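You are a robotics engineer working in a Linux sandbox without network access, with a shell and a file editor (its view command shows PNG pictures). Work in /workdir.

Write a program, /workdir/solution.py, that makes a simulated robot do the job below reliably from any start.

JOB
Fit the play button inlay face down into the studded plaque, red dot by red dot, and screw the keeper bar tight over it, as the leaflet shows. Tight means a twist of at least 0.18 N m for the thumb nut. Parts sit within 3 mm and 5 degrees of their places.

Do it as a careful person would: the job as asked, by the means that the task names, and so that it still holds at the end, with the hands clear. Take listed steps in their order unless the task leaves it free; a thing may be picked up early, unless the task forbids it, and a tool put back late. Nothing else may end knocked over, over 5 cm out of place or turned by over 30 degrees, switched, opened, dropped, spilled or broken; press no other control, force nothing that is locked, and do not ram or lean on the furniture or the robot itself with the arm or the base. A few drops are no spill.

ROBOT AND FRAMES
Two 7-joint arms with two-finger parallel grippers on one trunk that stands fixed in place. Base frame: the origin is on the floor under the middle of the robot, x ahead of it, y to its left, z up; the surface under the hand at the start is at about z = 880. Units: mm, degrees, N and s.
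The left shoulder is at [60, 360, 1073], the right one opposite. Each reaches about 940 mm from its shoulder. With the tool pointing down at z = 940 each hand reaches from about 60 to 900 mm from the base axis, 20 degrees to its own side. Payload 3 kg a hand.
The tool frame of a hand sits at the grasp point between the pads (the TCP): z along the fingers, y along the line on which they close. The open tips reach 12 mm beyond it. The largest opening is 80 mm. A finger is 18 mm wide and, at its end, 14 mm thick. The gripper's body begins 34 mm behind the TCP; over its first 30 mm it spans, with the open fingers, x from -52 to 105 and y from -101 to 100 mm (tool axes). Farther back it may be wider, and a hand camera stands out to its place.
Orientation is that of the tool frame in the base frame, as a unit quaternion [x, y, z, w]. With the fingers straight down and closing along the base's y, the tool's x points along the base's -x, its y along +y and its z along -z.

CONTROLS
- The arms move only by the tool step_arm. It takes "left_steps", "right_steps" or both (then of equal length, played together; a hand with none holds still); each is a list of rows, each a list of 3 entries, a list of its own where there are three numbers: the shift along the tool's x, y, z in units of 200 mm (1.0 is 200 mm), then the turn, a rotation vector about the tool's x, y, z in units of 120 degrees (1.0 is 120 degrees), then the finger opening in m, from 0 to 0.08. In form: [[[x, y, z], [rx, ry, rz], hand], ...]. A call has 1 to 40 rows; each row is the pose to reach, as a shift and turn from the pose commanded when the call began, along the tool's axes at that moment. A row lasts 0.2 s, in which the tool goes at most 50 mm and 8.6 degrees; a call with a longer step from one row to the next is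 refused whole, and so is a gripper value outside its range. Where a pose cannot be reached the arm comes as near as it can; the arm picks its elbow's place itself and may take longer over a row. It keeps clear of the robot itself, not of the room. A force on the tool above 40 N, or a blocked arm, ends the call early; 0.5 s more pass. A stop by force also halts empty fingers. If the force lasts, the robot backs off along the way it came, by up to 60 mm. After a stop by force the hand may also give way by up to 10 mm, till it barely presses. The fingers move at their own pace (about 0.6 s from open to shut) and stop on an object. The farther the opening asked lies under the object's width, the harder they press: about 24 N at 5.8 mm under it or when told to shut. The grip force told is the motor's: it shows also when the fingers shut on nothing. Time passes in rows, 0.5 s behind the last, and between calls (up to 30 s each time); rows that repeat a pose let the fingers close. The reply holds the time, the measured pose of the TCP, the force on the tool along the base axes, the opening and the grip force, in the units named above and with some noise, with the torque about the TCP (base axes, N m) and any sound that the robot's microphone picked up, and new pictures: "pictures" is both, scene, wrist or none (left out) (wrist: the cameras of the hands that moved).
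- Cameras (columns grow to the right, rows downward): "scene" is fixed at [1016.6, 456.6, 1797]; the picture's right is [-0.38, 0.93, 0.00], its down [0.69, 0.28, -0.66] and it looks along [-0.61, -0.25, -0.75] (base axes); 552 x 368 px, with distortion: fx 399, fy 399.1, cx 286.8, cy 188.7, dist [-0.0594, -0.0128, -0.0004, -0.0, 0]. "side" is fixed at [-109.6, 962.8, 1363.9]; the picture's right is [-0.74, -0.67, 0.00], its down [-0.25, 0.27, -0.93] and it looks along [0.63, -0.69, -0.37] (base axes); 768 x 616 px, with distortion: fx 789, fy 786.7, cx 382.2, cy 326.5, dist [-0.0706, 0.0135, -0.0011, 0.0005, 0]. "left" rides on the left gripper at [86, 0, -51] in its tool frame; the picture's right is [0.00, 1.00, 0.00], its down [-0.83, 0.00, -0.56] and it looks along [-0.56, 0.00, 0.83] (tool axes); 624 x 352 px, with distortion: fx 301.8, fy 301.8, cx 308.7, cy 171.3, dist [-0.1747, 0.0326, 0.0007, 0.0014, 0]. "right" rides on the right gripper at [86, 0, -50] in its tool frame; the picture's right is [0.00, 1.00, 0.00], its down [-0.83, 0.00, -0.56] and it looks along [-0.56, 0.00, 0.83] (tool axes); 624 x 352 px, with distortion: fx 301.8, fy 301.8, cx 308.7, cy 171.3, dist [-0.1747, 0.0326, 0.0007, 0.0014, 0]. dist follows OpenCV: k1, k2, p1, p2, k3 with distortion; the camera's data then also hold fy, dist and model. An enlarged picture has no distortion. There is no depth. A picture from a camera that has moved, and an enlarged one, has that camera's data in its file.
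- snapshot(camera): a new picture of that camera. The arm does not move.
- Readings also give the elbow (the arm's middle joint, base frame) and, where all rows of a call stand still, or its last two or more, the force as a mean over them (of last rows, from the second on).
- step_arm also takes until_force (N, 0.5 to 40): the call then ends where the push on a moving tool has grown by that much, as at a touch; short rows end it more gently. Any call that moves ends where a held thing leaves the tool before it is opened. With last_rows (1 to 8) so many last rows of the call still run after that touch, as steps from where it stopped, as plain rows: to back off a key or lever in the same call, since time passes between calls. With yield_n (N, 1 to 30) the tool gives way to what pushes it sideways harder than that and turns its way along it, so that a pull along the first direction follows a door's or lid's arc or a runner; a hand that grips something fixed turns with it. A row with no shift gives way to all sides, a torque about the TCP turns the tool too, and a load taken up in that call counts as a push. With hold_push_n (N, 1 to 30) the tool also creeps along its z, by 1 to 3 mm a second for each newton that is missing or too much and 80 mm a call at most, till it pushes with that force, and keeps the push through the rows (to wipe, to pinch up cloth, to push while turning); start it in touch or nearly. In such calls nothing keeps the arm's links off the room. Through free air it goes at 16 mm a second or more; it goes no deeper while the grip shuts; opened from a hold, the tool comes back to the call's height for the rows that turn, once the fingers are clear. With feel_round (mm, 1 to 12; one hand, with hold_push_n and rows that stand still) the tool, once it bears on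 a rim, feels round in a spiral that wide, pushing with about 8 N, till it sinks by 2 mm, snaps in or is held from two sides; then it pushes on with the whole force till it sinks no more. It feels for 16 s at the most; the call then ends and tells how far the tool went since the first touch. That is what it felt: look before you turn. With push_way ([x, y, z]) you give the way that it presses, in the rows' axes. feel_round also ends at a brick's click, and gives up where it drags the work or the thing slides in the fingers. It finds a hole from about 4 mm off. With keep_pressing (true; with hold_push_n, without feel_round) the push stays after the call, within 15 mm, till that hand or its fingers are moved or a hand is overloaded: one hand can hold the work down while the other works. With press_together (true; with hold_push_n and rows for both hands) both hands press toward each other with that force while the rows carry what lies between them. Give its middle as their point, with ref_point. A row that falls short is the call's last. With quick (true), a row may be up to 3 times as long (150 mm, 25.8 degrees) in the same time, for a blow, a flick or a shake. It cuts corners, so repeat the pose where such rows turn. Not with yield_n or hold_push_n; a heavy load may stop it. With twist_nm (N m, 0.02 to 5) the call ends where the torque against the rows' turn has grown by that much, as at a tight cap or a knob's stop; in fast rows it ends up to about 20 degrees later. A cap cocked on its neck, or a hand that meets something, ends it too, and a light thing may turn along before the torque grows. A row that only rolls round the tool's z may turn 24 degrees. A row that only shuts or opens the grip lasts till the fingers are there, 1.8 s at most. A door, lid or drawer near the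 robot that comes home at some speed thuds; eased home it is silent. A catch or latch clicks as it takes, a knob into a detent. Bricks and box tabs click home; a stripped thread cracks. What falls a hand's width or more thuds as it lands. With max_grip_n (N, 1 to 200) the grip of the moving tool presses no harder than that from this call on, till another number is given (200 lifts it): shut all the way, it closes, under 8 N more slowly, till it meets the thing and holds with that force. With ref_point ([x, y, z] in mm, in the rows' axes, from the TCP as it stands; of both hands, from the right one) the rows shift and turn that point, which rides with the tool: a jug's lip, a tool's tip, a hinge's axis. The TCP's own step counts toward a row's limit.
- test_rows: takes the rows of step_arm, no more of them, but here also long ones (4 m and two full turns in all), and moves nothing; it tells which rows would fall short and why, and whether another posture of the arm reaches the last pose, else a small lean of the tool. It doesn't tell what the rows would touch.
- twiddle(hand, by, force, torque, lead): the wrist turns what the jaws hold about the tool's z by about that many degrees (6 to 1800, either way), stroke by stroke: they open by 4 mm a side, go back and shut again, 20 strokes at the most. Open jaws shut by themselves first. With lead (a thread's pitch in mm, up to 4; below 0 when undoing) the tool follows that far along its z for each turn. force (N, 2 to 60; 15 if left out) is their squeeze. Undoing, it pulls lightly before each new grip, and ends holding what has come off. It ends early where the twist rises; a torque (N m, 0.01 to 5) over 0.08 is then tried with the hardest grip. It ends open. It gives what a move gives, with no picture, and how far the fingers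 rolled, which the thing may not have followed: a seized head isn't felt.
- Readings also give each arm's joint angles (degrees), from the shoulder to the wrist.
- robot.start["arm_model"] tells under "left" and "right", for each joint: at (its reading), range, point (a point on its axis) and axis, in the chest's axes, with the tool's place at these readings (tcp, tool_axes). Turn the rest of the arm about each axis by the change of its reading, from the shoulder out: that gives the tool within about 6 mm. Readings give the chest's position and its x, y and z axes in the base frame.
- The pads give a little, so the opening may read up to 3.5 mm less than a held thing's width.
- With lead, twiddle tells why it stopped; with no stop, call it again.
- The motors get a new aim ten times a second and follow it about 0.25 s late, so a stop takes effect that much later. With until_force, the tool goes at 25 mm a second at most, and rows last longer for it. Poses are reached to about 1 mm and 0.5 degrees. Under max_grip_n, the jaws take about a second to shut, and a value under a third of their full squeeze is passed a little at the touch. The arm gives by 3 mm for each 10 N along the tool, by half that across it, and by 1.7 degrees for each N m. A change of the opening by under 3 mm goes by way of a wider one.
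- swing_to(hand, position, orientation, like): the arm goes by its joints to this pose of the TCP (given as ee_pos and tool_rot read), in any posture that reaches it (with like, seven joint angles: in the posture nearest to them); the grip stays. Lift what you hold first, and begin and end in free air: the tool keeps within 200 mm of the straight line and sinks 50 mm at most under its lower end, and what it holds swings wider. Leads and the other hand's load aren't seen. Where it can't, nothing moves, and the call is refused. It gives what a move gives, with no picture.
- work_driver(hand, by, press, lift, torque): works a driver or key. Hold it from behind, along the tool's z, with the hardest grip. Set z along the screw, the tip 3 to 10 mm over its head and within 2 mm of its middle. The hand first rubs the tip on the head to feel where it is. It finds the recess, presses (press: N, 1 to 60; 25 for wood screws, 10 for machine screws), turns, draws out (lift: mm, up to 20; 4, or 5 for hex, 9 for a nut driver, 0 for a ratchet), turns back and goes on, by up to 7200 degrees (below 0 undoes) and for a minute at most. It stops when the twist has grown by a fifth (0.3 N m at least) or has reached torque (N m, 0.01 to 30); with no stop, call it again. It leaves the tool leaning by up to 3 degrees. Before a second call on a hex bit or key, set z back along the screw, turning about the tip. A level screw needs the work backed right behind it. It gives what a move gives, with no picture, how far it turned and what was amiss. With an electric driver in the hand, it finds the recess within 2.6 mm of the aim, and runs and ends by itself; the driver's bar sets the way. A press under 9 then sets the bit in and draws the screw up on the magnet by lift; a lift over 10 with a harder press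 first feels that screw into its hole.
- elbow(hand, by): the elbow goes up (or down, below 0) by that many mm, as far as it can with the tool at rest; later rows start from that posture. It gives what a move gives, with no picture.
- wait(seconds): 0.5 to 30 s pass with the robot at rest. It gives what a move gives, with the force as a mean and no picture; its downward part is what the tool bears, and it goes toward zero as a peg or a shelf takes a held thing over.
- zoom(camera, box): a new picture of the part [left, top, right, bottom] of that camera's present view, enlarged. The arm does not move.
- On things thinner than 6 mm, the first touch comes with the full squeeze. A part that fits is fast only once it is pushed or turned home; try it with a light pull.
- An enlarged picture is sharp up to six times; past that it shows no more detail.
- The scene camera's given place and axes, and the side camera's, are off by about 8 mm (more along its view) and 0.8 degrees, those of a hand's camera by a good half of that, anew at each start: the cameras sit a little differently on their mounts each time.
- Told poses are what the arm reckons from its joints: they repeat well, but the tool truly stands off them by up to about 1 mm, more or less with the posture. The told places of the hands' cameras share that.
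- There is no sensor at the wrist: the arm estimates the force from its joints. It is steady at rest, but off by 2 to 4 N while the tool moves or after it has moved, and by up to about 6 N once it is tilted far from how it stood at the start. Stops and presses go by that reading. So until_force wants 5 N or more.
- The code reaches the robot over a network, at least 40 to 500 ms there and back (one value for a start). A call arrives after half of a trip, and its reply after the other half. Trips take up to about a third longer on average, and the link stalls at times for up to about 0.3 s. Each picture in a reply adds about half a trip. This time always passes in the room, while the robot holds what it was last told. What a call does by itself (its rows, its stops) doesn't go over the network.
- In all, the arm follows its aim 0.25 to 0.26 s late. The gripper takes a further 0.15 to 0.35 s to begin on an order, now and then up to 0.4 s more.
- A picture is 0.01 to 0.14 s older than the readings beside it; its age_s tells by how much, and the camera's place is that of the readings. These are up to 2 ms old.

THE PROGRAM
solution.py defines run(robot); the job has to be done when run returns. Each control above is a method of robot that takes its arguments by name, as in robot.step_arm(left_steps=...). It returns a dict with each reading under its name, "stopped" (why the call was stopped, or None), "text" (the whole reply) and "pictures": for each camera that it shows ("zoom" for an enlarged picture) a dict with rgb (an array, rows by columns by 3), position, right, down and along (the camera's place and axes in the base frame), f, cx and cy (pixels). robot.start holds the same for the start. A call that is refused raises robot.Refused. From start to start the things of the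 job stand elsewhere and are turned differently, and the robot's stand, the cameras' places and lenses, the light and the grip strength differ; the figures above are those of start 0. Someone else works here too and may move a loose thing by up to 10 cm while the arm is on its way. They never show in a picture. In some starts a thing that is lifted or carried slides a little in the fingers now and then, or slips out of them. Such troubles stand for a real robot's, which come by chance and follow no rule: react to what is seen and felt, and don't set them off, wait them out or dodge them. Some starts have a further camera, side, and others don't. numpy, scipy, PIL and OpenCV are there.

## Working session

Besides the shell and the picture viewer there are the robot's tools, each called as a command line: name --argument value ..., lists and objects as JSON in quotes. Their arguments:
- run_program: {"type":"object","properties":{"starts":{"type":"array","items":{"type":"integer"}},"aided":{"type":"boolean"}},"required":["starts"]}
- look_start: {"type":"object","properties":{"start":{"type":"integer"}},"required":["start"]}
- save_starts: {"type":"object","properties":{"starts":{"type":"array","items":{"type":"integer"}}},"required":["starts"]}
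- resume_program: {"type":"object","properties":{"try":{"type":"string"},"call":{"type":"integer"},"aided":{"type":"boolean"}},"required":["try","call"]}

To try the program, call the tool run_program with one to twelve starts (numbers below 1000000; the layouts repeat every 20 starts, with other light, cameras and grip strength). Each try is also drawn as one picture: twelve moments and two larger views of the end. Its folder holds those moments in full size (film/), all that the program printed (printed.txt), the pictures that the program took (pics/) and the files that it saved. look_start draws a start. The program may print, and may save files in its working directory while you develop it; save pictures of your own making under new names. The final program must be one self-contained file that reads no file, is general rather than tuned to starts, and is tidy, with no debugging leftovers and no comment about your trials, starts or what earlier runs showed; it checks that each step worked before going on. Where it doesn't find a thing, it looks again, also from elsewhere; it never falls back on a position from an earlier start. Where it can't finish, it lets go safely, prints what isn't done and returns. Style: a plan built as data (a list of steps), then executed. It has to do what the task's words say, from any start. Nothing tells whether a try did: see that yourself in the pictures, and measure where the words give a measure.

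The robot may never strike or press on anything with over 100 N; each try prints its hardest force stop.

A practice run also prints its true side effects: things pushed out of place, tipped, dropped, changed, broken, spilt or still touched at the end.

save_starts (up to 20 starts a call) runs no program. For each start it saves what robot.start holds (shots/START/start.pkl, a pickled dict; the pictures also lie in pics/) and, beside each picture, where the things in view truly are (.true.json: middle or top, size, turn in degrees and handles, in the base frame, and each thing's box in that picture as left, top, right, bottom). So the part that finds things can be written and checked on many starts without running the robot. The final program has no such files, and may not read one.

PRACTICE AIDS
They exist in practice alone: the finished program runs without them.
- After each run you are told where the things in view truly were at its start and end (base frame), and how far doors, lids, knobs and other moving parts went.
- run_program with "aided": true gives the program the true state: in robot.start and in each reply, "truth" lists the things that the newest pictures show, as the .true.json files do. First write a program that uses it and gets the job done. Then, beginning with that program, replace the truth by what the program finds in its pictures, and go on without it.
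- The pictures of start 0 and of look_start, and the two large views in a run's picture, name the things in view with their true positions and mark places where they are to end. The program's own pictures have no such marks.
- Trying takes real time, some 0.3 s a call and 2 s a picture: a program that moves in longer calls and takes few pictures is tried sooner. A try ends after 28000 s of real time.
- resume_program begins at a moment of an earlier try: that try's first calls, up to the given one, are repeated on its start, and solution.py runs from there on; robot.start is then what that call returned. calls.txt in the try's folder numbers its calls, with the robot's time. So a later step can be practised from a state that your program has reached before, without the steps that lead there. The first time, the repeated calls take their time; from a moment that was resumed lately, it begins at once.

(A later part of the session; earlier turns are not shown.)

```bash
cd /workdir; ls; cat solution.py | head -5; cat probe3.py; cat stage.json; ./LL runs/031_start256 80 240 | head -150
```

```text
L
LL
S
__pycache__
ba.py
base.py
base2.py
cal.pkl
core.py
core_015.py
core_018.py
dev.py
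drops.json
e1.py
ed.py
exp_short.py
exp_tw.py
fits.pkl
fl.py
fm.py
good_019.py
good_024.py
good_029.py
lf.py
lg.py
mont.py
ortho.py
pics
probe.py
probe2.py
probe3.py
runs
see.py
shots
solution.py
stage.json
start0
stub.py
t1.py
t2.py
t3.py
t4.py
t5.py
t6.py
t7.py
tl.py
tw.py
tw2.py
v
"""Fit the play button inlay into the studded plaque and screw the keeper bar tight over it.

Every thing is found with the hand cameras: a colour-and-outline search gives its rough place, and
a model of its edges, fitted to close pictures, gives its pose. Poses are 4 x 4 matrices in mm.
The plaque's frame lies on its top face in the middle of the pocket, with y along the studs.
import sys,json; sys.path.insert(0,'/workdir')
import dev, numpy as np
from dev import core, START
from core import *
STAGE=json.load(open('/workdir/stage.json'))
def stage(job,side,src,dst):
    arm=job.arms[side]; effort=core.Job.effort; rests=RESTS[NUT]
    core.Job.effort=lambda s,a,t: effort(s,a,t)+1000*(a is not arm)
    try:
        for _ in range(4):
            try:
                T=job.inspect(NUT,pose(src)); job.pick(RIGHT_STUD,T,[]); job.measure_load()
                opts=[pose(np.add(dst,(0,0,9.5)),down(y)) for y in range(0,360,15)]
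                tool=min(opts,key=lambda t:job.effort(arm,t))
                job.travel(tool); arm.move(shifted(tool,10*Z),step=12); arm.feel(-20*Z,2,force=6); arm.fingers(40); job.travel(arm.aim)
                dev.note('STAGED',dst); break
            except Retry as t: dev.note('staging',t); job.let_go()
    finally: core.Job.effort=effort
core.PLAN[:]=core.PLAN[:3]+[('stage',stage,*s) for s in STAGE[str(START)]]+core.PLAN[3:8]
run=dev.run
{"249":[["left",[428,185,901],[452,282,901]]],
 "255":[["left",[595,174,901],[530,250,901]]],
 "246":[["right",[758,-257,886],[845,-280,886]]],
 "256":[["right",[624,-350,890],[640,-445,886]]],
 "250":[["left",[580,48,887],[640,85,886]]],
 "268":[["right",[549,-333,886],[560,-430,886]],["right",[729,-242,886],[820,-275,886]]]}
41 find>survey>use>park>tr r 83.1 [479.2, -99.7, 1249.8] yaw 0 tl 0 Fz -0.9 op 39.6 0.1 
42 find>survey>use>park>move r 85.3 [478.8, -400.4, 1250.1] yaw -0 tl 0 Fz -1.9 op 39.6 0.2 
43 find>survey>use>move l 87.7 [479.7, 99.8, 1249.5] yaw -0 tl 0 Fz -0.9 op 79.9 0.1 
44 find>survey>tr l 89.5 [627.3, 64.5, 1191.8] yaw -0 tl 20 Fz -0.3 op 79.9 0.0 
   TRUE [('lay', [605, 95, 908], -90, 0), ('bar', [637, -274, 899], -170, 0), ('nut', [503, -305, 901], -136, 0), ('nut', [640, -434, 886], 128, 0)]
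   scan inlay [(1.23, [605, 98], 90), (0.68, [635, -84], -90), (0.68, [683, 136], 90)]
   scan inlay [(0.68, [627, -75], -90), (0.56, [559, -115], 180), (0.54, [559, -31], 0)]
   scan nut [(1.19, [505, -300], 0), (1.12, [639, -406], 0), (0.41, [855, -66], 0)]
   scan nut [(0.23, [655, 1], 0), (0.2, [631, 1], 0), (0.2, [519, -105], 0)]
   scan keeper bar [(1.48, [637, -272], 9), (0.96, [485, -134], 90), (0.81, [485, -244], 90)]
   scan keeper bar [(0.8, [509, -71], 90), (0.73, [607, 3], 0), (0.66, [705, -81], 96)]
46 find>inspect>tr l 97.6 [650.5, 85.6, 1020.4] yaw -15 tl 16 Fz 1.4 op 79.9 0.1 
   scan inlay [(1.22, [607, 96], 90)]
48 find>inspect>tr l 110.5 [601.4, 98.2, 1029.8] yaw -15 tl 8 Fz -0.4 op 79.9 0.0 
   scan inlay [(1.03, [613, 96], 90)]
   FIT8 c49 find>inspect inlay [605.1  96.2 907.5] yaw 89.9 tilt 0.8 q 0.83 s 131
50 pick>tr l 115.7 [604.3, 87.6, 971.1] yaw -90 tl 10 Fz 0.5 op 65.9 0.1 
51 pick>feel l 118.2 [604.1, 92.3, 930.3] yaw -90 tl 10 Fz 0.4 op 65.9 0.0 
   FIT9 c52 pick>confirm inlay [604.8  95.7 908.1] yaw 90.0 tilt 0.5 q 0.91 s 74
53 pick>settle>move l 119.7 [604.1, 92.3, 930.3] yaw -90 tl 10 Fz 0.1 op 65.9 0.0 
54 pick>feel l 121.7 [603.9, 94.5, 916.4] yaw -90 tl 10 Fz 0.6 op 65.9 0.0 
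   FIT10 c55 pick>confirm inlay [604.7  95.8 908.2] yaw 90.0 tilt 0.6 q 0.92 s 61
56 pick>take>fingers l 123.8 [603.8, 94.5, 916.3] yaw -90 tl 10 Fz 0.7 op 53.3 26.3 
57 pick>move l 125.1 [603.5, 94.7, 928.2] yaw -90 tl 10 Fz -0.9 op 53.3 26.3 
58 pick>tr l 126.3 [603.5, 94.6, 971] yaw -90 tl 10 Fz -1.4 op 53.3 25.8 
   TRUE [('lay', [603, 95, 963], -90, 0), ('bar', [637, -274, 899], -170, 0), ('nut', [503, -305, 901], -136, 0), ('nut', [640, -434, 886], 128, 0)]
   FIT11 c59 measure_load inlay [603.2  95.9 962.8] yaw 89.9 tilt 0.5 q 0.83 s 48
60 insert>tr l 129.2 [629.4, -79.5, 970.6] yaw -90 tl 10 Fz -1.2 op 53.3 26.5 
   TRUE [('lay', [629, -79, 962], -90, 0), ('bar', [637, -274, 899], -170, 0), ('nut', [503, -305, 901], -136, 0), ('nut', [640, -434, 886], 128, 0)]
   FIT12 c61 insert>measure_load inlay [629.1 -78.3 962.4] yaw 90.0 tilt 0.1 q 0.84 s 49
   FIT13 c62 insert>measure_plaque plaque [630.6 -79.2 914.3] yaw 0.0 tilt 0.1 q 0.87 s 91
63 insert>settle>move l 131.6 [629.6, -80.1, 931.3] yaw -90 tl 10 Fz -0.4 op 53.3 26.4 
64 insert>settle>move l 132.6 [630.1, -79.5, 931] yaw -90 tl 10 Fz -0.8 op 53.3 26.0 
65 insert>feel l 135.8 [630.7, -80.1, 918.4] yaw -90 tl 10 Fz 0 op 53.3 25.9 ["ST 13  FORCE
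66 insert>fingers l 137.3 [630.7, -80.1, 918.4] yaw -90 tl 10 Fz -0.2 op 56.7 0.0 
67 insert>tr l 139.0 [630.4, -80.4, 971.7] yaw -90 tl 10 Fz -1.7 op 58.7 0.1 
68 sits>tr l 140.2 [629.3, -79, 972.7] yaw -90 tl 0 Fz 0.1 op 58.7 0.0 
   TRUE [('lay', [631, -79, 916], -90, 3), ('bar', [637, -274, 899], -170, 0), ('nut', [503, -305, 901], -136, 0), ('nut', [640, -434, 886], 128, 0)]
   FIT14 c69 sits>measure_plaque plaque [631.6 -79.6 914.1] yaw -0.7 tilt 0.1 q 0.26 s -13
## the inlay does not sit right; trying again
70 let_go>tr l 141.3 [629.2, -79.1, 972.6] yaw -90 tl 0 Fz -0.2 op 58.7 0.0 
71 find>inspect>tr l 143.3 [605.4, -120.5, 1031.1] yaw -120 tl 16 Fz -0.1 op 58.7 0.1 
   scan inlay [(0.93, [631, -79], 90)]
73 find>inspect>tr l 154.7 [632.3, -72.7, 1039.4] yaw -120 tl 8 Fz 0.2 op 58.7 0.0 
   scan inlay [(0.89, [629, -83], 90)]
   FIT15 c74 find>inspect inlay [631.9 -77.7 917. ] yaw 89.9 tilt 3.8 q 0.61 s 89
75 find>survey>tr l 161.4 [627.9, 63.2, 1193.6] yaw 0 tl 20 Fz 0.5 op 58.7 0.1 
   scan inlay [(0.78, [636, -84], 90), (0.68, [684, 136], 90), (0.62, [698, -22], -95)]
   scan inlay [(0.7, [630, -77], 90), (0.56, [674, -17], -100), (0.52, [564, -31], 0)]
   scan nut [(1.22, [506, -300], 0), (0.99, [640, -402], 0), (0.42, [786, -66], 0)]
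   scan nut [(0.23, [652, 1], 0), (0.22, [518, -105], 0), (0.21, [518, -31], 0)]
   scan keeper bar [(1.47, [638, -272], 9), (0.97, [488, -194], 90), (0.87, [508, -76], 90)]
   scan keeper bar [(0.84, [512, -61], 90), (0.69, [608, 3], 0), (0.66, [706, -81], 93)]
77 find>inspect>tr l 173.5 [604.1, -118.6, 1047.2] yaw -120 tl 16 Fz 0.8 op 58.7 0.1 
   scan inlay [(0.79, [630, -77], 90)]
79 find>inspect>tr l 185.8 [632.8, -68.1, 1054.6] yaw -120 tl 8 Fz -0.8 op 58.7 0.1 
   FIT16 c80 find>inspect inlay [631.5 -77.8 915.9] yaw 89.8 tilt 2.9 q 0.65 s 100
81 pick>tr l 190.1 [630.7, -77.4, 972.2] yaw -90 tl 0 Fz 0.3 op 58.7 0.3 
82 pick>feel l 192.2 [630.7, -77.3, 939.7] yaw -90 tl 0 Fz -0.1 op 58.7 0.0 
   FIT17 c83 pick>confirm inlay [631.7 -78.7 916.4] yaw 89.6 tilt 3.2 q 0.73 s 48
84 pick>settle>move l 193.7 [631.1, -78.2, 939.7] yaw -90 tl 0 Fz -0.7 op 58.7 0.0 
85 pick>feel l 195.7 [631.2, -78.2, 929.4] yaw -90 tl 0 Fz 0.5 op 58.7 0.1 ["ST 7  FORCE
86 pick>move l 196.7 [631.1, -78.2, 930.6] yaw -90 tl 0 Fz -0.9 op 58.7 0.1 
   FIT18 c87 pick>confirm inlay [631.7 -78.6 916.7] yaw 89.7 tilt 3.4 q 0.74 s 49
88 pick>take>fingers l 199.0 [631.2, -78.2, 930.4] yaw -90 tl 0 Fz -0.7 op 53.2 25.9 
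89 pick>move l 200.2 [630.7, -78.3, 942] yaw -90 tl 0 Fz -2.7 op 53.2 25.8 
90 pick>tr l 201.2 [631.3, -78.4, 972.7] yaw -90 tl 0 Fz -1.7 op 53.2 26.4 
   TRUE [('lay', [631, -79, 959], -90, 3), ('bar', [637, -274, 899], -170, 0), ('nut', [503, -305, 901], -136, 0), ('nut', [640, -434, 886], 128, 0)]
   FIT19 c91 measure_load inlay [631.6 -80.1 959.1] yaw 89.8 tilt 0.2 q 0.60 s 35
   FIT20 c91 measure_load inlay [631.6 -80.2 959. ] yaw 89.8 tilt 0.3 q 0.60 s 34
92 insert>tr l 204.0 [629.8, -77.2, 971.9] yaw -90 tl 1 Fz -1.1 op 53.2 25.9 
   TRUE [('lay', [630, -78, 959], -90, 3), ('bar', [637, -274, 899], -170, 0), ('nut', [503, -305, 901], -136, 0), ('nut', [640, -434, 886], 128, 0)]
   FIT21 c93 insert>measure_load inlay [630.  -78.9 958.2] yaw 90.3 tilt 0.3 q 0.59 s 33
   FIT22 c93 insert>measure_load inlay [630.1 -78.8 958.1] yaw 90.3 tilt 0.3 q 0.59 s 33
   TRUE [('lay', [630, -78, 958], -90, 3), ('bar', [637, -274, 899], -170, 0), ('nut', [503, -305, 901], -136, 0), ('nut', [640, -434, 886], 128, 0)]
   FIT23 c94 insert>measure_plaque plaque [631.  -79.4 914.2] yaw -0.6 tilt 0.1 q 0.40 s 16
## the plaque is not seen where it was; trying again
95 let_go>set_down>tr l 207.1 [604, 97.6, 972.6] yaw -90 tl 1 Fz -0.9 op 53.2 25.9 
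96 let_go>set_down>move l 208.7 [603.3, 97.5, 935.2] yaw -90 tl 1 Fz -1.4 op 53.2 25.8 
97 let_go>set_down>feel l 210.9 [604.1, 97.4, 923.2] yaw -90 tl 1 Fz 0.7 op 53.2 25.9 ["ST 8  FORCE
98 let_go>set_down>fingers l 211.9 [604, 97.4, 923.2] yaw -90 tl 1 Fz 0.5 op 67.2 0.0 
99 let_go>set_down>tr l 213.2 [604.1, 97.2, 972.4] yaw -90 tl 1 Fz -1.2 op 67.2 0.0 
100 find>inspect>tr l 214.4 [603.8, 48.2, 1029.5] yaw -90 tl 16 Fz -0.2 op 67.2 0.1 
   TRUE [('lay', [604, 96, 908], -90, 0), ('bar', [637, -274, 899], -170, 0), ('nut', [503, -305, 901], -136, 0), ('nut', [640, -434, 886], 128, 0)]
   scan inlay [(1.44, [604, 98], 90)]
102 find>inspect>tr l 216.3 [602.3, 103.3, 1038.4] yaw -90 tl 8 Fz 0.2 op 67.2 0.1 
   scan inlay [(1.44, [604, 96], 90)]
   FIT24 c103 find>inspect inlay [604.1  97.3 907.4] yaw 90.2 tilt 0.9 q 0.74 s 115
104 pick>tr l 219.3 [603, 88.3, 972] yaw -89 tl 10 Fz 0.6 op 66.2 0.1 
105 pick>feel l 221.8 [602.7, 93.4, 930.8] yaw -89 tl 10 Fz 0.6 op 66.2 0.1 
   FIT25 c106 pick>confirm inlay [604.   97.  907.9] yaw 90.3 tilt 0.4 q 0.90 s 72
107 pick>settle>move l 223.3 [602.7, 93.4, 930.9] yaw -89 tl 10 Fz 0.3 op 66.2 0.1 
108 pick>settle>move l 224.3 [603.4, 92.5, 932.1] yaw -89 tl 10 Fz 0 op 66.2 0.1 
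109 pick>feel l 226.4 [603.3, 95.3, 917] yaw -89 tl 10 Fz 1 op 66.2 0.1 
   FIT26 c110 pick>confirm inlay [604.   97.2 908.2] yaw 90.3 tilt 0.4 q 0.92 s 60
111 pick>take>fingers l 228.7 [603.3, 95.2, 917.2] yaw -89 tl 10 Fz -1.2 op 53.3 26.1 
112 pick>move l 229.9 [603.3, 95.2, 929.1] yaw -89 tl 10 Fz -2.1 op 53.3 26.3 
113 pick>tr l 231.1 [603.8, 95.4, 972.4] yaw -89 tl 10 Fz -0.6 op 53.3 26.3 
   TRUE [('lay', [604, 97, 963], -90, 0), ('bar', [637, -274, 899], -170, 0), ('nut', [503, -305, 901], -136, 0), ('nut', [640, -434, 886], 128, 0)]
   FIT27 c114 measure_load inlay [603.4  97.2 963.5] yaw 90.4 tilt 0.5 q 0.81 s 48
115 insert>tr l 234.0 [630, -80.8, 971.4] yaw -89 tl 10 Fz -2.1 op 53.3 25.8 
   TRUE [('lay', [630, -79, 962], -90, 0), ('bar', [637, -274, 899], -170, 0), ('nut', [503, -305, 901], -136, 0), ('nut', [640, -434, 886], 128, 0)]
   FIT28 c116 insert>measure_load inlay [629.7 -79.  962.6] yaw 90.3 tilt 0.2 q 0.87 s 52
   FIT29 c117 insert>measure_plaque plaque [631.  -79.1 914.4] yaw -0.2 tilt 0.1 q 0.44 s 21
## the plaque is not seen where it was; trying again
118 let_go>set_down>tr l 236.7 [604.5, 94.9, 972.5] yaw -89 tl 10 Fz -1.2 op 53.3 25.8 
119 let_go>set_down>move l 238.3 [604.1, 94.2, 929.1] yaw -90 tl 10 Fz -0.1 op 53.3 25.3 
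```

```bash
cd /workdir; wc core.py; sed -n 1,420p core.py
```

```text
 1299  8361 63978 core.py
"""Fit the play button inlay into the studded plaque and screw the keeper bar tight over it.

Every thing is found with the hand cameras: a colour-and-outline search gives its rough place, and
a model of its edges, fitted to close pictures, gives its pose. Poses are 4 x 4 matrices in mm.
The plaque's frame lies on its top face in the middle of the pocket, with y along the studs.
The job itself is the list PLAN at the end of the file.
"""
from contextlib import suppress
from dataclasses import dataclass
from itertools import product

import cv2
import numpy as np
from numpy.linalg import inv, norm
from scipy.spatial.transform import Rotation

X, Y, Z = np.eye(3)


class Retry(Exception):
    """An attempt went wrong in a way that a new look and a new attempt may mend."""


class Stuck(Exception):
    """A step cannot be finished."""


# ---------------------------------------------------------------------------------------- geometry

def turn(axis, degrees=1.0):
    return cv2.Rodrigues(np.radians(degrees) * np.asarray(axis, float))[0]


def rotvec(R):
    return Rotation.from_matrix(R).as_rotvec(degrees=True)


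def pose(at=(0, 0, 0), R=np.eye(3)):
    T = np.eye(4)
    T[:3, :3], T[:3, 3] = R, at
    return T


def place(T):
    return T[:3, 3]


def carry(T, points):
    return np.asarray(points, float) @ T[:3, :3].T + place(T)


def shifted(T, by):
    return pose(place(T) + by, T[:3, :3])


def at_height(T, z):
    return shifted(T, (z - T[2, 3]) * Z)


def unit(v):
    return v / np.maximum(norm(v, axis=-1, keepdims=True), 1e-9)


def heading(v):
    return np.degrees(np.arctan2(v[1], v[0]))


def wrap(degrees):
    return (degrees + 180) % 360 - 180


def tilt(T):
    return np.degrees(np.arccos(np.clip(T[2, 2], -1, 1)))


def down(yaw, pitch=0.0):
    """The fingers point down. At yaw 0 they close along y; a pitch raises the camera."""
    return turn(Z, yaw) @ turn(Y, 180 + pitch)


def corners(T, half):
    return carry(T, np.array(list(product((-1, 1), repeat=3))) * half)


def patch(half_x, half_y, at=(0, 0, 0), step=2.0):
    xs, ys = (np.linspace(-h, h, int(2 * h / step) + 1) for h in (half_x, half_y))
    return np.array([(x, y, 0) for x in xs for y in ys]) + at


def rim(half_x, half_y, radius, at=(0, 0, 0), face=1, wall=True, step=3.0):
    """Edge points along a rounded rectangle. Each has a place, an outward normal and the normals
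    of the two faces that meet there; it shows where one of those faces does."""
    points, normals = [], []
    for quarter in range(4):
        a, b = (half_x, half_y) if quarter % 2 == 0 else (half_y, half_x)
        n, m = round(2 * (b - radius) / step), round(radius * np.pi / 2 / step)
        along = np.r_[(2 * np.arange(n) + 1) / max(n, 1) - 1, np.ones(m)] * (b - radius)
        angle = np.r_[np.zeros(n), (np.arange(m) + 0.5) / max(m, 1) * np.pi / 2]
        out = np.c_[np.cos(angle), np.sin(angle), 0 * angle]
        core = np.c_[np.full(n + m, a - radius), along, 0 * angle]
        R = turn(Z, 90 * quarter)
        points.append((core + radius * out) @ R.T + at)
        normals.append(out @ R.T)
    points, normals = np.vstack(points), np.vstack(normals)
    flat = np.tile(face * Z, (len(points), 1))
    return np.stack([points, normals, flat, normals if wall else flat], axis=1)


def ring(radius, at=(0, 0, 0), face=1, wall=False, n=16):
    return rim(radius, radius, radius, at, face, wall, 2 * np.pi * radius / n)


def beyond(edges, axis, limit):
    return edges[np.abs(edges[:, 0, axis]) > limit]


# ------------------------------------------------------------------------------ the kit's drawings

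@dataclass(eq=False)
class Kind:
    """A part. Its frame lies in its middle, with z up; the fingers close along its y."""
    name: str
    half: tuple             # half its size
    edges: np.ndarray       # for fitting
    outline: np.ndarray     # for the rough search, as is `paint`: (colour, points, weight)
    paint: list
    yaws: range             # the turns that the rough search tries
    likely: float           # the score from which a place is worth a close look
    leans: list             # the ways it may lie, from where that search finds it
    slopes: list = (np.eye(3),)     # of the planes in which a close view is searched
    spins: tuple = (0,)     # the turns about z in which it looks the same
    shifts: tuple = (0,)    # where along its x it may be gripped
    rakes: tuple = (0,)     # how far the hand may lean back on it, which draws the camera in
    clearance: float = 0    # of the finger tips over its foot
    flat: float = 15        # up to this lean it is gripped as if it lay flat
    clear: float = 0.62     # the quality from which a fit to a loose part is trusted


PLAQUE_OUTSIDE = np.vstack([
    rim(89, 73, 2, (-25, 0, 0), step=5),
    beyond(rim(45, 14, 8, wall=False), 0, 30),
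    ring(4.4, (36, 32, 0), n=24)])
PLAQUE_POCKET = beyond(rim(27.8, 42.8, 4.5, wall=False), 1, 16)
PLAQUE = Kind(
    "plaque", (70, 80, 5),
    edges=np.vstack([PLAQUE_OUTSIDE, PLAQUE_POCKET, rim(21, 36, 6, (0, 0, -10), wall=False)]),
    outline=np.vstack([PLAQUE_OUTSIDE, PLAQUE_POCKET]),
    paint=[("red", patch(2, 2, (36, 32, 0)), 0.3)],
    yaws=range(-45, 46, 3), likely=0.8, leans=[])

INLAY_DOT = (32, -19.1, 6)
INLAY = Kind(
    "inlay", (42, 27, 6),
    edges=np.vstack([rim(42, 27, 4, 6 * Z), rim(42, 27, 4, -5.5 * Z, -1, step=6), ring(4.4, INLAY_DOT, n=24)]),
    outline=rim(42, 27, 4),
    paint=[("red", patch(2, 2, (32, -19, 0)), 0.5)],
    yaws=range(0, 360, 5), likely=0.88,
    leans=[pose(-6 * Z, turn(axis, 8)) for axis in (0 * Z, X, -X, Y, -Y)],
    slopes=[turn(turn(Z, way) @ Y, lean) for lean, step in ((0, 360), (22, 45), (38, 30), (52, 30))
            for way in range(0, 360, step)],
    shifts=(0, -12, 12, -22, 22), rakes=(0, 10), clearance=3, flat=70)

BAR = Kind(
    "keeper bar", (70, 10, 4.5),
    edges=np.vstack([rim(70, 9.9, 4, 4.5 * face * Z, face, step=4) for face in (1, -1)]
                    + [ring(3.7, (x, 0, 4.5 * face), face) for x in (-57, 57) for face in (1, -1)]),
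    outline=rim(70, 10, 4, step=6),
    paint=[("brown", patch(68, 6), 1.2), ("brown", rim(76, 18, 0)[:, 0], -0.3),
           ("brown", np.vstack([patch(14, 6, (x, 0, 0)) for x in (-88, 88)]), -0.7)],
    yaws=range(0, 180, 3), likely=0.9,
    leans=[pose((x, y, 0), turn(X, roll)) for roll in range(-60, 91, 30) for x in (-8, 0, 8) for y in (-4, 0, 4)]
    + [pose((x, 0, 0), turn(Y, pitch) @ turn(X, roll)) for pitch in (-24, -16, -8, 8, 16, 24)
       for roll in (0, 90) for x in (-6, 6)],
    spins=(0, 180), shifts=(0, -12, 12, -24, 24), clearance=2, flat=30)

NUT = Kind(
    "thumb nut", (12.8, 12.8, 6.5),
    edges=np.vstack([ring(12.8, 6.5 * Z, 1, True, 40), ring(12.8, -2.5 * Z, -1, True, 40),
                     ring(3.3, 6.5 * Z, n=20), ring(3.3, -6.5 * Z, -1, n=20), ring(7.5, -6.5 * Z, -1, n=24)]),
    outline=np.zeros((0, 4, 3)),
    paint=[("brass", patch(8, 8), 1.5), ("brass", ring(20)[:, 0], -0.8)],
    yaws=range(1), likely=0.55,
    leans=[pose(R=turn(Z, way) @ turn(Y, lean)) @ pose(-2 * Z) for lean in (0, 25, 50, 75, 105, 130, 155, 180)
           for way in (range(0, 360, 45) if lean % 180 else (0,))],
    spins=tuple(range(0, 360, 10)), clearance=4, flat=12, clear=0.55)
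NUT_UPSIDE_DOWN = pose(4 * Z, turn(X, 180))


@dataclass(eq=False)
class Seat:
    """Where a part belongs, in the plaque's frame."""
    kind: Kind
    pose: np.ndarray
    entry: float            # how high over its rest the part meets the pocket or the stud
    play: float             # how far the fingers may open to let go
    leeway: float = 4.5     # how far off its middle the part may be held
    thread: float = 0       # how high over the seat it rests until it is screwed down


POCKET = Seat(INLAY, pose(-4 * Z, turn(Z, 90)), entry=10, play=5)
STUDS = Seat(BAR, pose(6.5 * Z, turn(Z, 90)), entry=25, play=12, leeway=29)
RIGHT_STUD, LEFT_STUD = (Seat(NUT, pose((0, y, 17.5)), entry=10, play=9, thread=6) for y in (-57, 57))
PITCH = 1.0                 # of the thread
TIGHT = 0.21                # N m, with a margin over the 0.18 that count as tight

BOARD = (pose((-25, 0, -26.5)), (110, 260, 7.5))
SLAB = (pose((-25, 0, -9.5)), (89, 73, 9.5))
FIXTURES = [BOARD, SLAB,
            (pose((-25, 0, -14)), (99, 83, 5)),                                      # its fences
            *[(pose((0, y, 13.5)), (8, 8, 13.5)) for y in (-57, 57)],                # studs
            *[(pose((-25, 175 + y, -15.5)), (30, 4, 3.5)) for y in (-28, 28)]]       # the inlay's rails
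RESTS = {INLAY: [(-25, 175, -12), (-25, -170, -19)],                                 # to set a part down
         BAR: [(-80, 0, 0), (-60, -170, -19), (10, -170, -19)],
         NUT: [(-80, 0, 0), (-80, -40, 0), (-80, 40, 0), (-25, -170, -19)]}
GROUNDS = [((25, -85, -13), (200, 340), 1),     # to search: (middle, span, share of the usual score that will do)
           ((-25, 0, 12), (100, 90), 0.75)]     # a part that has fallen on the plaque may lie aslant
LOOKOUTS = [(-25, -130), (-25, 130), (70, -80), (-25, -300), (70, 80), (-70, -30)]
CARRY = 58                  # the TCP's height over the plaque at which a held part clears the studs,
HANG = 21                   # if it hangs no lower than this under the TCP


# ------------------------------------------------------------------------------------------ vision

class View:
    """A picture from a hand camera. `mount` corrects that camera's told pose in all of its views."""

    def __init__(self, picture, mount):
        self.rgb = np.asarray(picture["rgb"], np.float32)
        self.told = pose(picture["position"], np.array([picture[k] for k in ("right", "down", "along")]).T)
        self.mount = mount
        self.focal = np.array([picture["f"], picture.get("fy", picture["f"])])
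        self.middle = np.array([picture["cx"], picture["cy"]]) - 0.5
        self.size = np.array(self.rgb.shape[1::-1])
        self.bend = picture.get("dist", (0, 0))[:2]
        self.blockers = []
        self.tensors = {}

    @property
    def camera(self):
        return self.told @ self.mount

    def project(self, points):
        camera = self.camera
        local = (points - place(camera)) @ camera[:3, :3]
        xy = local[..., :2] / np.maximum(local[..., 2:], 1)
        r2 = np.minimum((xy ** 2).sum(-1, keepdims=True), 2.5)
        return xy * (1 + self.bend[0] * r2 + self.bend[1] * r2 ** 2) * self.focal + self.middle

    def shows(self, points):
        """Which points are in the picture, and not behind one of the boxes in `blockers`."""
        pixels = self.project(points)
        shown = ((pixels > 3) & (pixels < self.size - 4)).all(-1)
        for box, half in self.blockers:
            back = inv(box)
            eye = carry(back, place(self.camera))
            ray = carry(back, points) - eye + 1e-9
            a, b = (-eye - half) / ray, (half - eye) / ray
            enter, leave = np.minimum(a, b).max(-1), np.maximum(a, b).min(-1)
            shown &= (enter > leave) | (enter > 0.995) | (leave < 0)
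        return shown

    def tensor(self, blur):
        blur = 2 ** (round(2 * np.log2(np.clip(blur, 1, 8))) / 2)
        if blur not in self.tensors:
            self.tensors[blur] = edge_tensor(self.rgb, blur)
        return self.tensors[blur]


FAINT = 0.02                # an edge of this contrast counts half
CELL = 2.0                  # mm to a cell in the rough search


def sample(image, pixels):
    pixels = pixels.astype(np.float32)
    return cv2.remap(image, pixels[..., 0], pixels[..., 1], cv2.INTER_LINEAR, borderMode=cv2.BORDER_REPLICATE)


def edge_tensor(rgb, blur):
    """For each pixel: the squared colour contrast, and that times the cosine and sine of twice its direction."""
    smooth = cv2.GaussianBlur(rgb, (0, 0), blur)
    grey = smooth.mean(2, keepdims=True)
    level = cv2.GaussianBlur(grey, (0, 0), 4 * blur)[..., None] + 15
    gy, gx = (g * blur / level for g in np.gradient(grey + 2.5 * (smooth - grey), axis=(0, 1)))
    return np.dstack([p.mean(2) for p in (gx * gx + gy * gy, gx * gx - gy * gy, 2 * gx * gy)]).astype(np.float32)


def colours(rgb):
    """For each pixel, how much it looks like each of the kit's colours."""
    logs = np.log(rgb + 5)
    red, yellow = logs[..., 0] - logs[..., 1], logs[..., :2].mean(2) - logs[..., 2]
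    return {"brass": np.clip((yellow - red) / 0.8, 0, 1),
            "brown": np.clip((red - 0.35 * yellow) / 0.3, 0, 1) * np.clip(yellow / 0.15, 0, 1),
            "red": np.clip((red - 0.3) / 0.5, 0, 1)}


def shows_dot(view, T):
    """Whether an inlay's red dot is seen where the pose T has it."""
    points = carry(T, patch(2, 2, INLAY_DOT))
    return colours(sample(view.rgb, view.project(points)[None]))["red"].mean() > 0.5


def scan(view, kind, middle, span, count=1, slope=np.eye(3)):
    """Search a plane round `middle` for a part. Gives (score, pose) of the best places."""
    size = max(np.abs(points).max() for points in [kind.outline[:, 0]] + [p for _, p, _ in kind.paint] if len(points))
    border = int(1.3 * size / CELL) + 2
    xs, ys = (CELL * np.arange(-n - border, n + border + 1) for n in np.int_(np.array(span) / CELL))
    grid = np.stack(np.meshgrid(xs, ys, [0], indexing="ij"), -1)[:, :, 0] @ slope.T + middle
    density = view.focal[0] / norm(middle - place(view.camera))
    rgb = sample(cv2.GaussianBlur(view.rgb, (0, 0), 0.4 * CELL * density), view.project(grid))
    contrast, cos, sin = np.moveaxis(edge_tensor(rgb, 1), 2, 0)
    layers = dict(colours(rgb), cos=cos / (contrast + 0.03 ** 2), sin=sin / (contrast + 0.03 ** 2))
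    shown = view.shows(grid)
    scores = []
    for yaw in kind.yaws:
        R = turn(Z, yaw)
        nx, ny, _ = R @ kind.outline[:, 1].T
        terms = [("cos", kind.outline[:, 0], ny ** 2 - nx ** 2), ("sin", kind.outline[:, 0], 2 * nx * ny)]
        kernels = {}
        for layer, points, weight in (terms if len(nx) else []) + kind.paint:
            kernel = kernels.setdefault(layer, np.zeros((2 * border + 1,) * 2, np.float32))
            cells = np.round((points @ R.T)[:, :2] / CELL).astype(int) + border
            np.add.at(kernel, tuple(cells.T), weight / len(points))
        scores.append(sum(cv2.filter2D(np.float32(layers[layer] * shown), -1, kernel, borderType=cv2.BORDER_CONSTANT)
                          for layer, kernel in kernels.items()))
    inner = (slice(border, -border),) * 2
    best, which, grid = np.max(scores, 0)[inner], np.argmax(scores, 0)[inner], grid[inner]
    found = []
    for _ in range(count):
        cell = np.unravel_index(best.argmax(), best.shape)
        found.append((best[cell], pose(grid[cell], slope @ turn(Z, kind.yaws[which[cell]]))))
        best[norm(grid - grid[cell], axis=-1) < 1.5 * kind.half[0]] = -1
    return found


def read_edges(view, edges, T, reach):
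    """Seek a model's edges within `reach` mm of where the pose T puts them. Gives for each point
    its place, the way across it, how far off the edge is seen, how clear it is, and how well it agrees."""
    points = carry(T, edges[:, 0])
    out, face, wall = (edges[:, k] @ T[:3, :3].T for k in (1, 2, 3))
    ray = unit(points - place(view.camera))
    shown = (np.minimum((face * ray).sum(1), (wall * ray).sum(1)) < -0.12) & view.shows(points)
    if shown.sum() < 8:
        return np.zeros((0, 3)), np.zeros((0, 3)), np.zeros(0), np.zeros(0), np.zeros(0)
    points, along = points[shown], np.cross(face, out)[shown]
    pixels, way = view.project(points), unit(np.cross(along, ray[shown]))
    normal = unit(view.project(points + 0.1 * along) - pixels)[:, ::-1] * (1, -1)
    scale = ((view.project(points + way) - pixels) * normal).sum(1)
    density = np.median(np.abs(scale))
    offsets = np.linspace(-1, 1, 21) * max(reach, 2 / density)
    tensor = sample(view.tensor(density * max(reach / 10, 0.2)),
                    pixels[:, None] + (scale[:, None] * offsets)[..., None] * normal[:, None])
    nx, ny = normal.T[..., None]
    across = np.maximum(tensor[..., 1] * (nx ** 2 - ny ** 2) + tensor[..., 2] * 2 * nx * ny, 0)
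    clear = (across / (tensor[..., 0] + FAINT ** 2))[:, 1:-1]
    before, here, after = np.sqrt([across[:, :-2], across[:, 1:-1], across[:, 2:]])
    merit = ((here >= before) & (here > after)) * clear * here ** 0.3 * np.exp(-(offsets[1:-1] / offsets[-1]) ** 2)
    peak = np.arange(len(points)), merit.argmax(1)
    a, b, c = before[peak], here[peak], after[peak]
    between = np.clip(0.5 * (a - c) / np.minimum(a - 2 * b + c, -1e-9), -1, 1)
    miss = offsets[peak[1] + 1] + between * (offsets[1] - offsets[0])
    weight = clear[peak] * (merit[peak] > 0)
    return points, way, miss, weight, weight * np.exp(-0.5 * (miss / max(0.35, 1 / density, reach / 5)) ** 2)


@dataclass
class Fit:
    pose: np.ndarray
    score: float            # to choose between fits
    quality: float          # the share of the edges that is seen where it should be, in the worst view


def refine(views, edges, T, reaches, prior, slack, axes=np.eye(3), mount_slack=None):
    """Move the pose T till the edges lie on those in the views. `slack` says how far it may stray from
    `prior`, along and about the given axes. With `mount_slack`, the camera's mount is fitted too."""
    mount = views[0].mount
    free = 6 if mount_slack is None else 12
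    stiff = np.array([*slack, *(mount_slack or ())], float) ** -2
    for reach in reaches:
        rows, misses, weights = [], [], []
        for view in views:
            points, way, miss, weight, _ = read_edges(view, edges, T, reach)
            rows.append(np.hstack([
                sign * np.hstack([way @ about, np.radians(np.cross(points - pivot, way)) @ about])
                for sign, pivot, about in ((1, place(T), axes), (-1, place(view.camera), view.camera[:3, :3]))]))
            misses.append(miss)
            weights.append(weight)
        J, miss, weight = np.vstack(rows)[:, :free], np.concatenate(misses), np.concatenate(weights)
        strayed = np.r_[(place(T) - place(prior)) @ axes, rotvec(T[:3, :3] @ prior[:3, :3].T) @ axes,
                        place(mount), rotvec(mount[:3, :3])][:free]
        step = np.zeros(free)
        for width in (reach / 2, reach / 4, reach / 6):
            w = weight / (1 + ((miss - J @ step) / width) ** 2) / (0.4 + reach / 2) ** 2
            step = np.linalg.solve(J.T @ (J * w[:, None]) + np.diag(stiff), J.T @ (w * miss) - stiff * strayed)
        T = pose(place(T) + axes @ step[:3], turn(axes @ step[3:6]) @ T[:3, :3])
        if mount_slack:
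            mount[:] = mount @ pose(step[6:9], turn(step[9:]))
    agreement = [read_edges(view, edges, T, reaches[-1])[4] for view in views]
    return Fit(T, sum((a - 0.3).sum() for a in agreement), min(a.mean() if len(a) else 0 for a in agreement))


def fit_part(views, kind, guesses, slack, axes=None):
    """The best fit from any of the guesses, or from a random step away from the best so far.
    The slack counts along the given axes, or else along those of each guess."""
    def fit(T, reaches, prior):
        return refine(views, kind.edges, T, reaches, prior, slack, prior[:3, :3] if axes is None else axes), prior

    def ranked(results):
        return sorted(results, key=lambda result: -result[0].score)

    fine = (3, 2, 1.5, 1, 1)
    rough = ranked(fit(T, (5, 4, 2.5), T) for T in guesses)
    best, prior = ranked(fit(found.pose, fine, T) for found, T in rough[:6])[0]
    random = np.random.default_rng(0)
    spread = np.r_[1.8, 1.8, 1.8, 140 / np.array(kind.half)[[1, 0, 0]]]
    about = np.eye(3) if axes is None else best.pose[:3, :3].T @ axes
    for _ in range(16):
        step = random.normal(0, np.minimum(slack, np.r_[spread[:3], spread[3:] @ np.abs(about)]))
        T = best.pose @ pose(about @ step[:3], turn(about @ step[3:]))
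        best, prior = ranked([(best, prior), fit(T, fine, prior)])[0]
    return best
```

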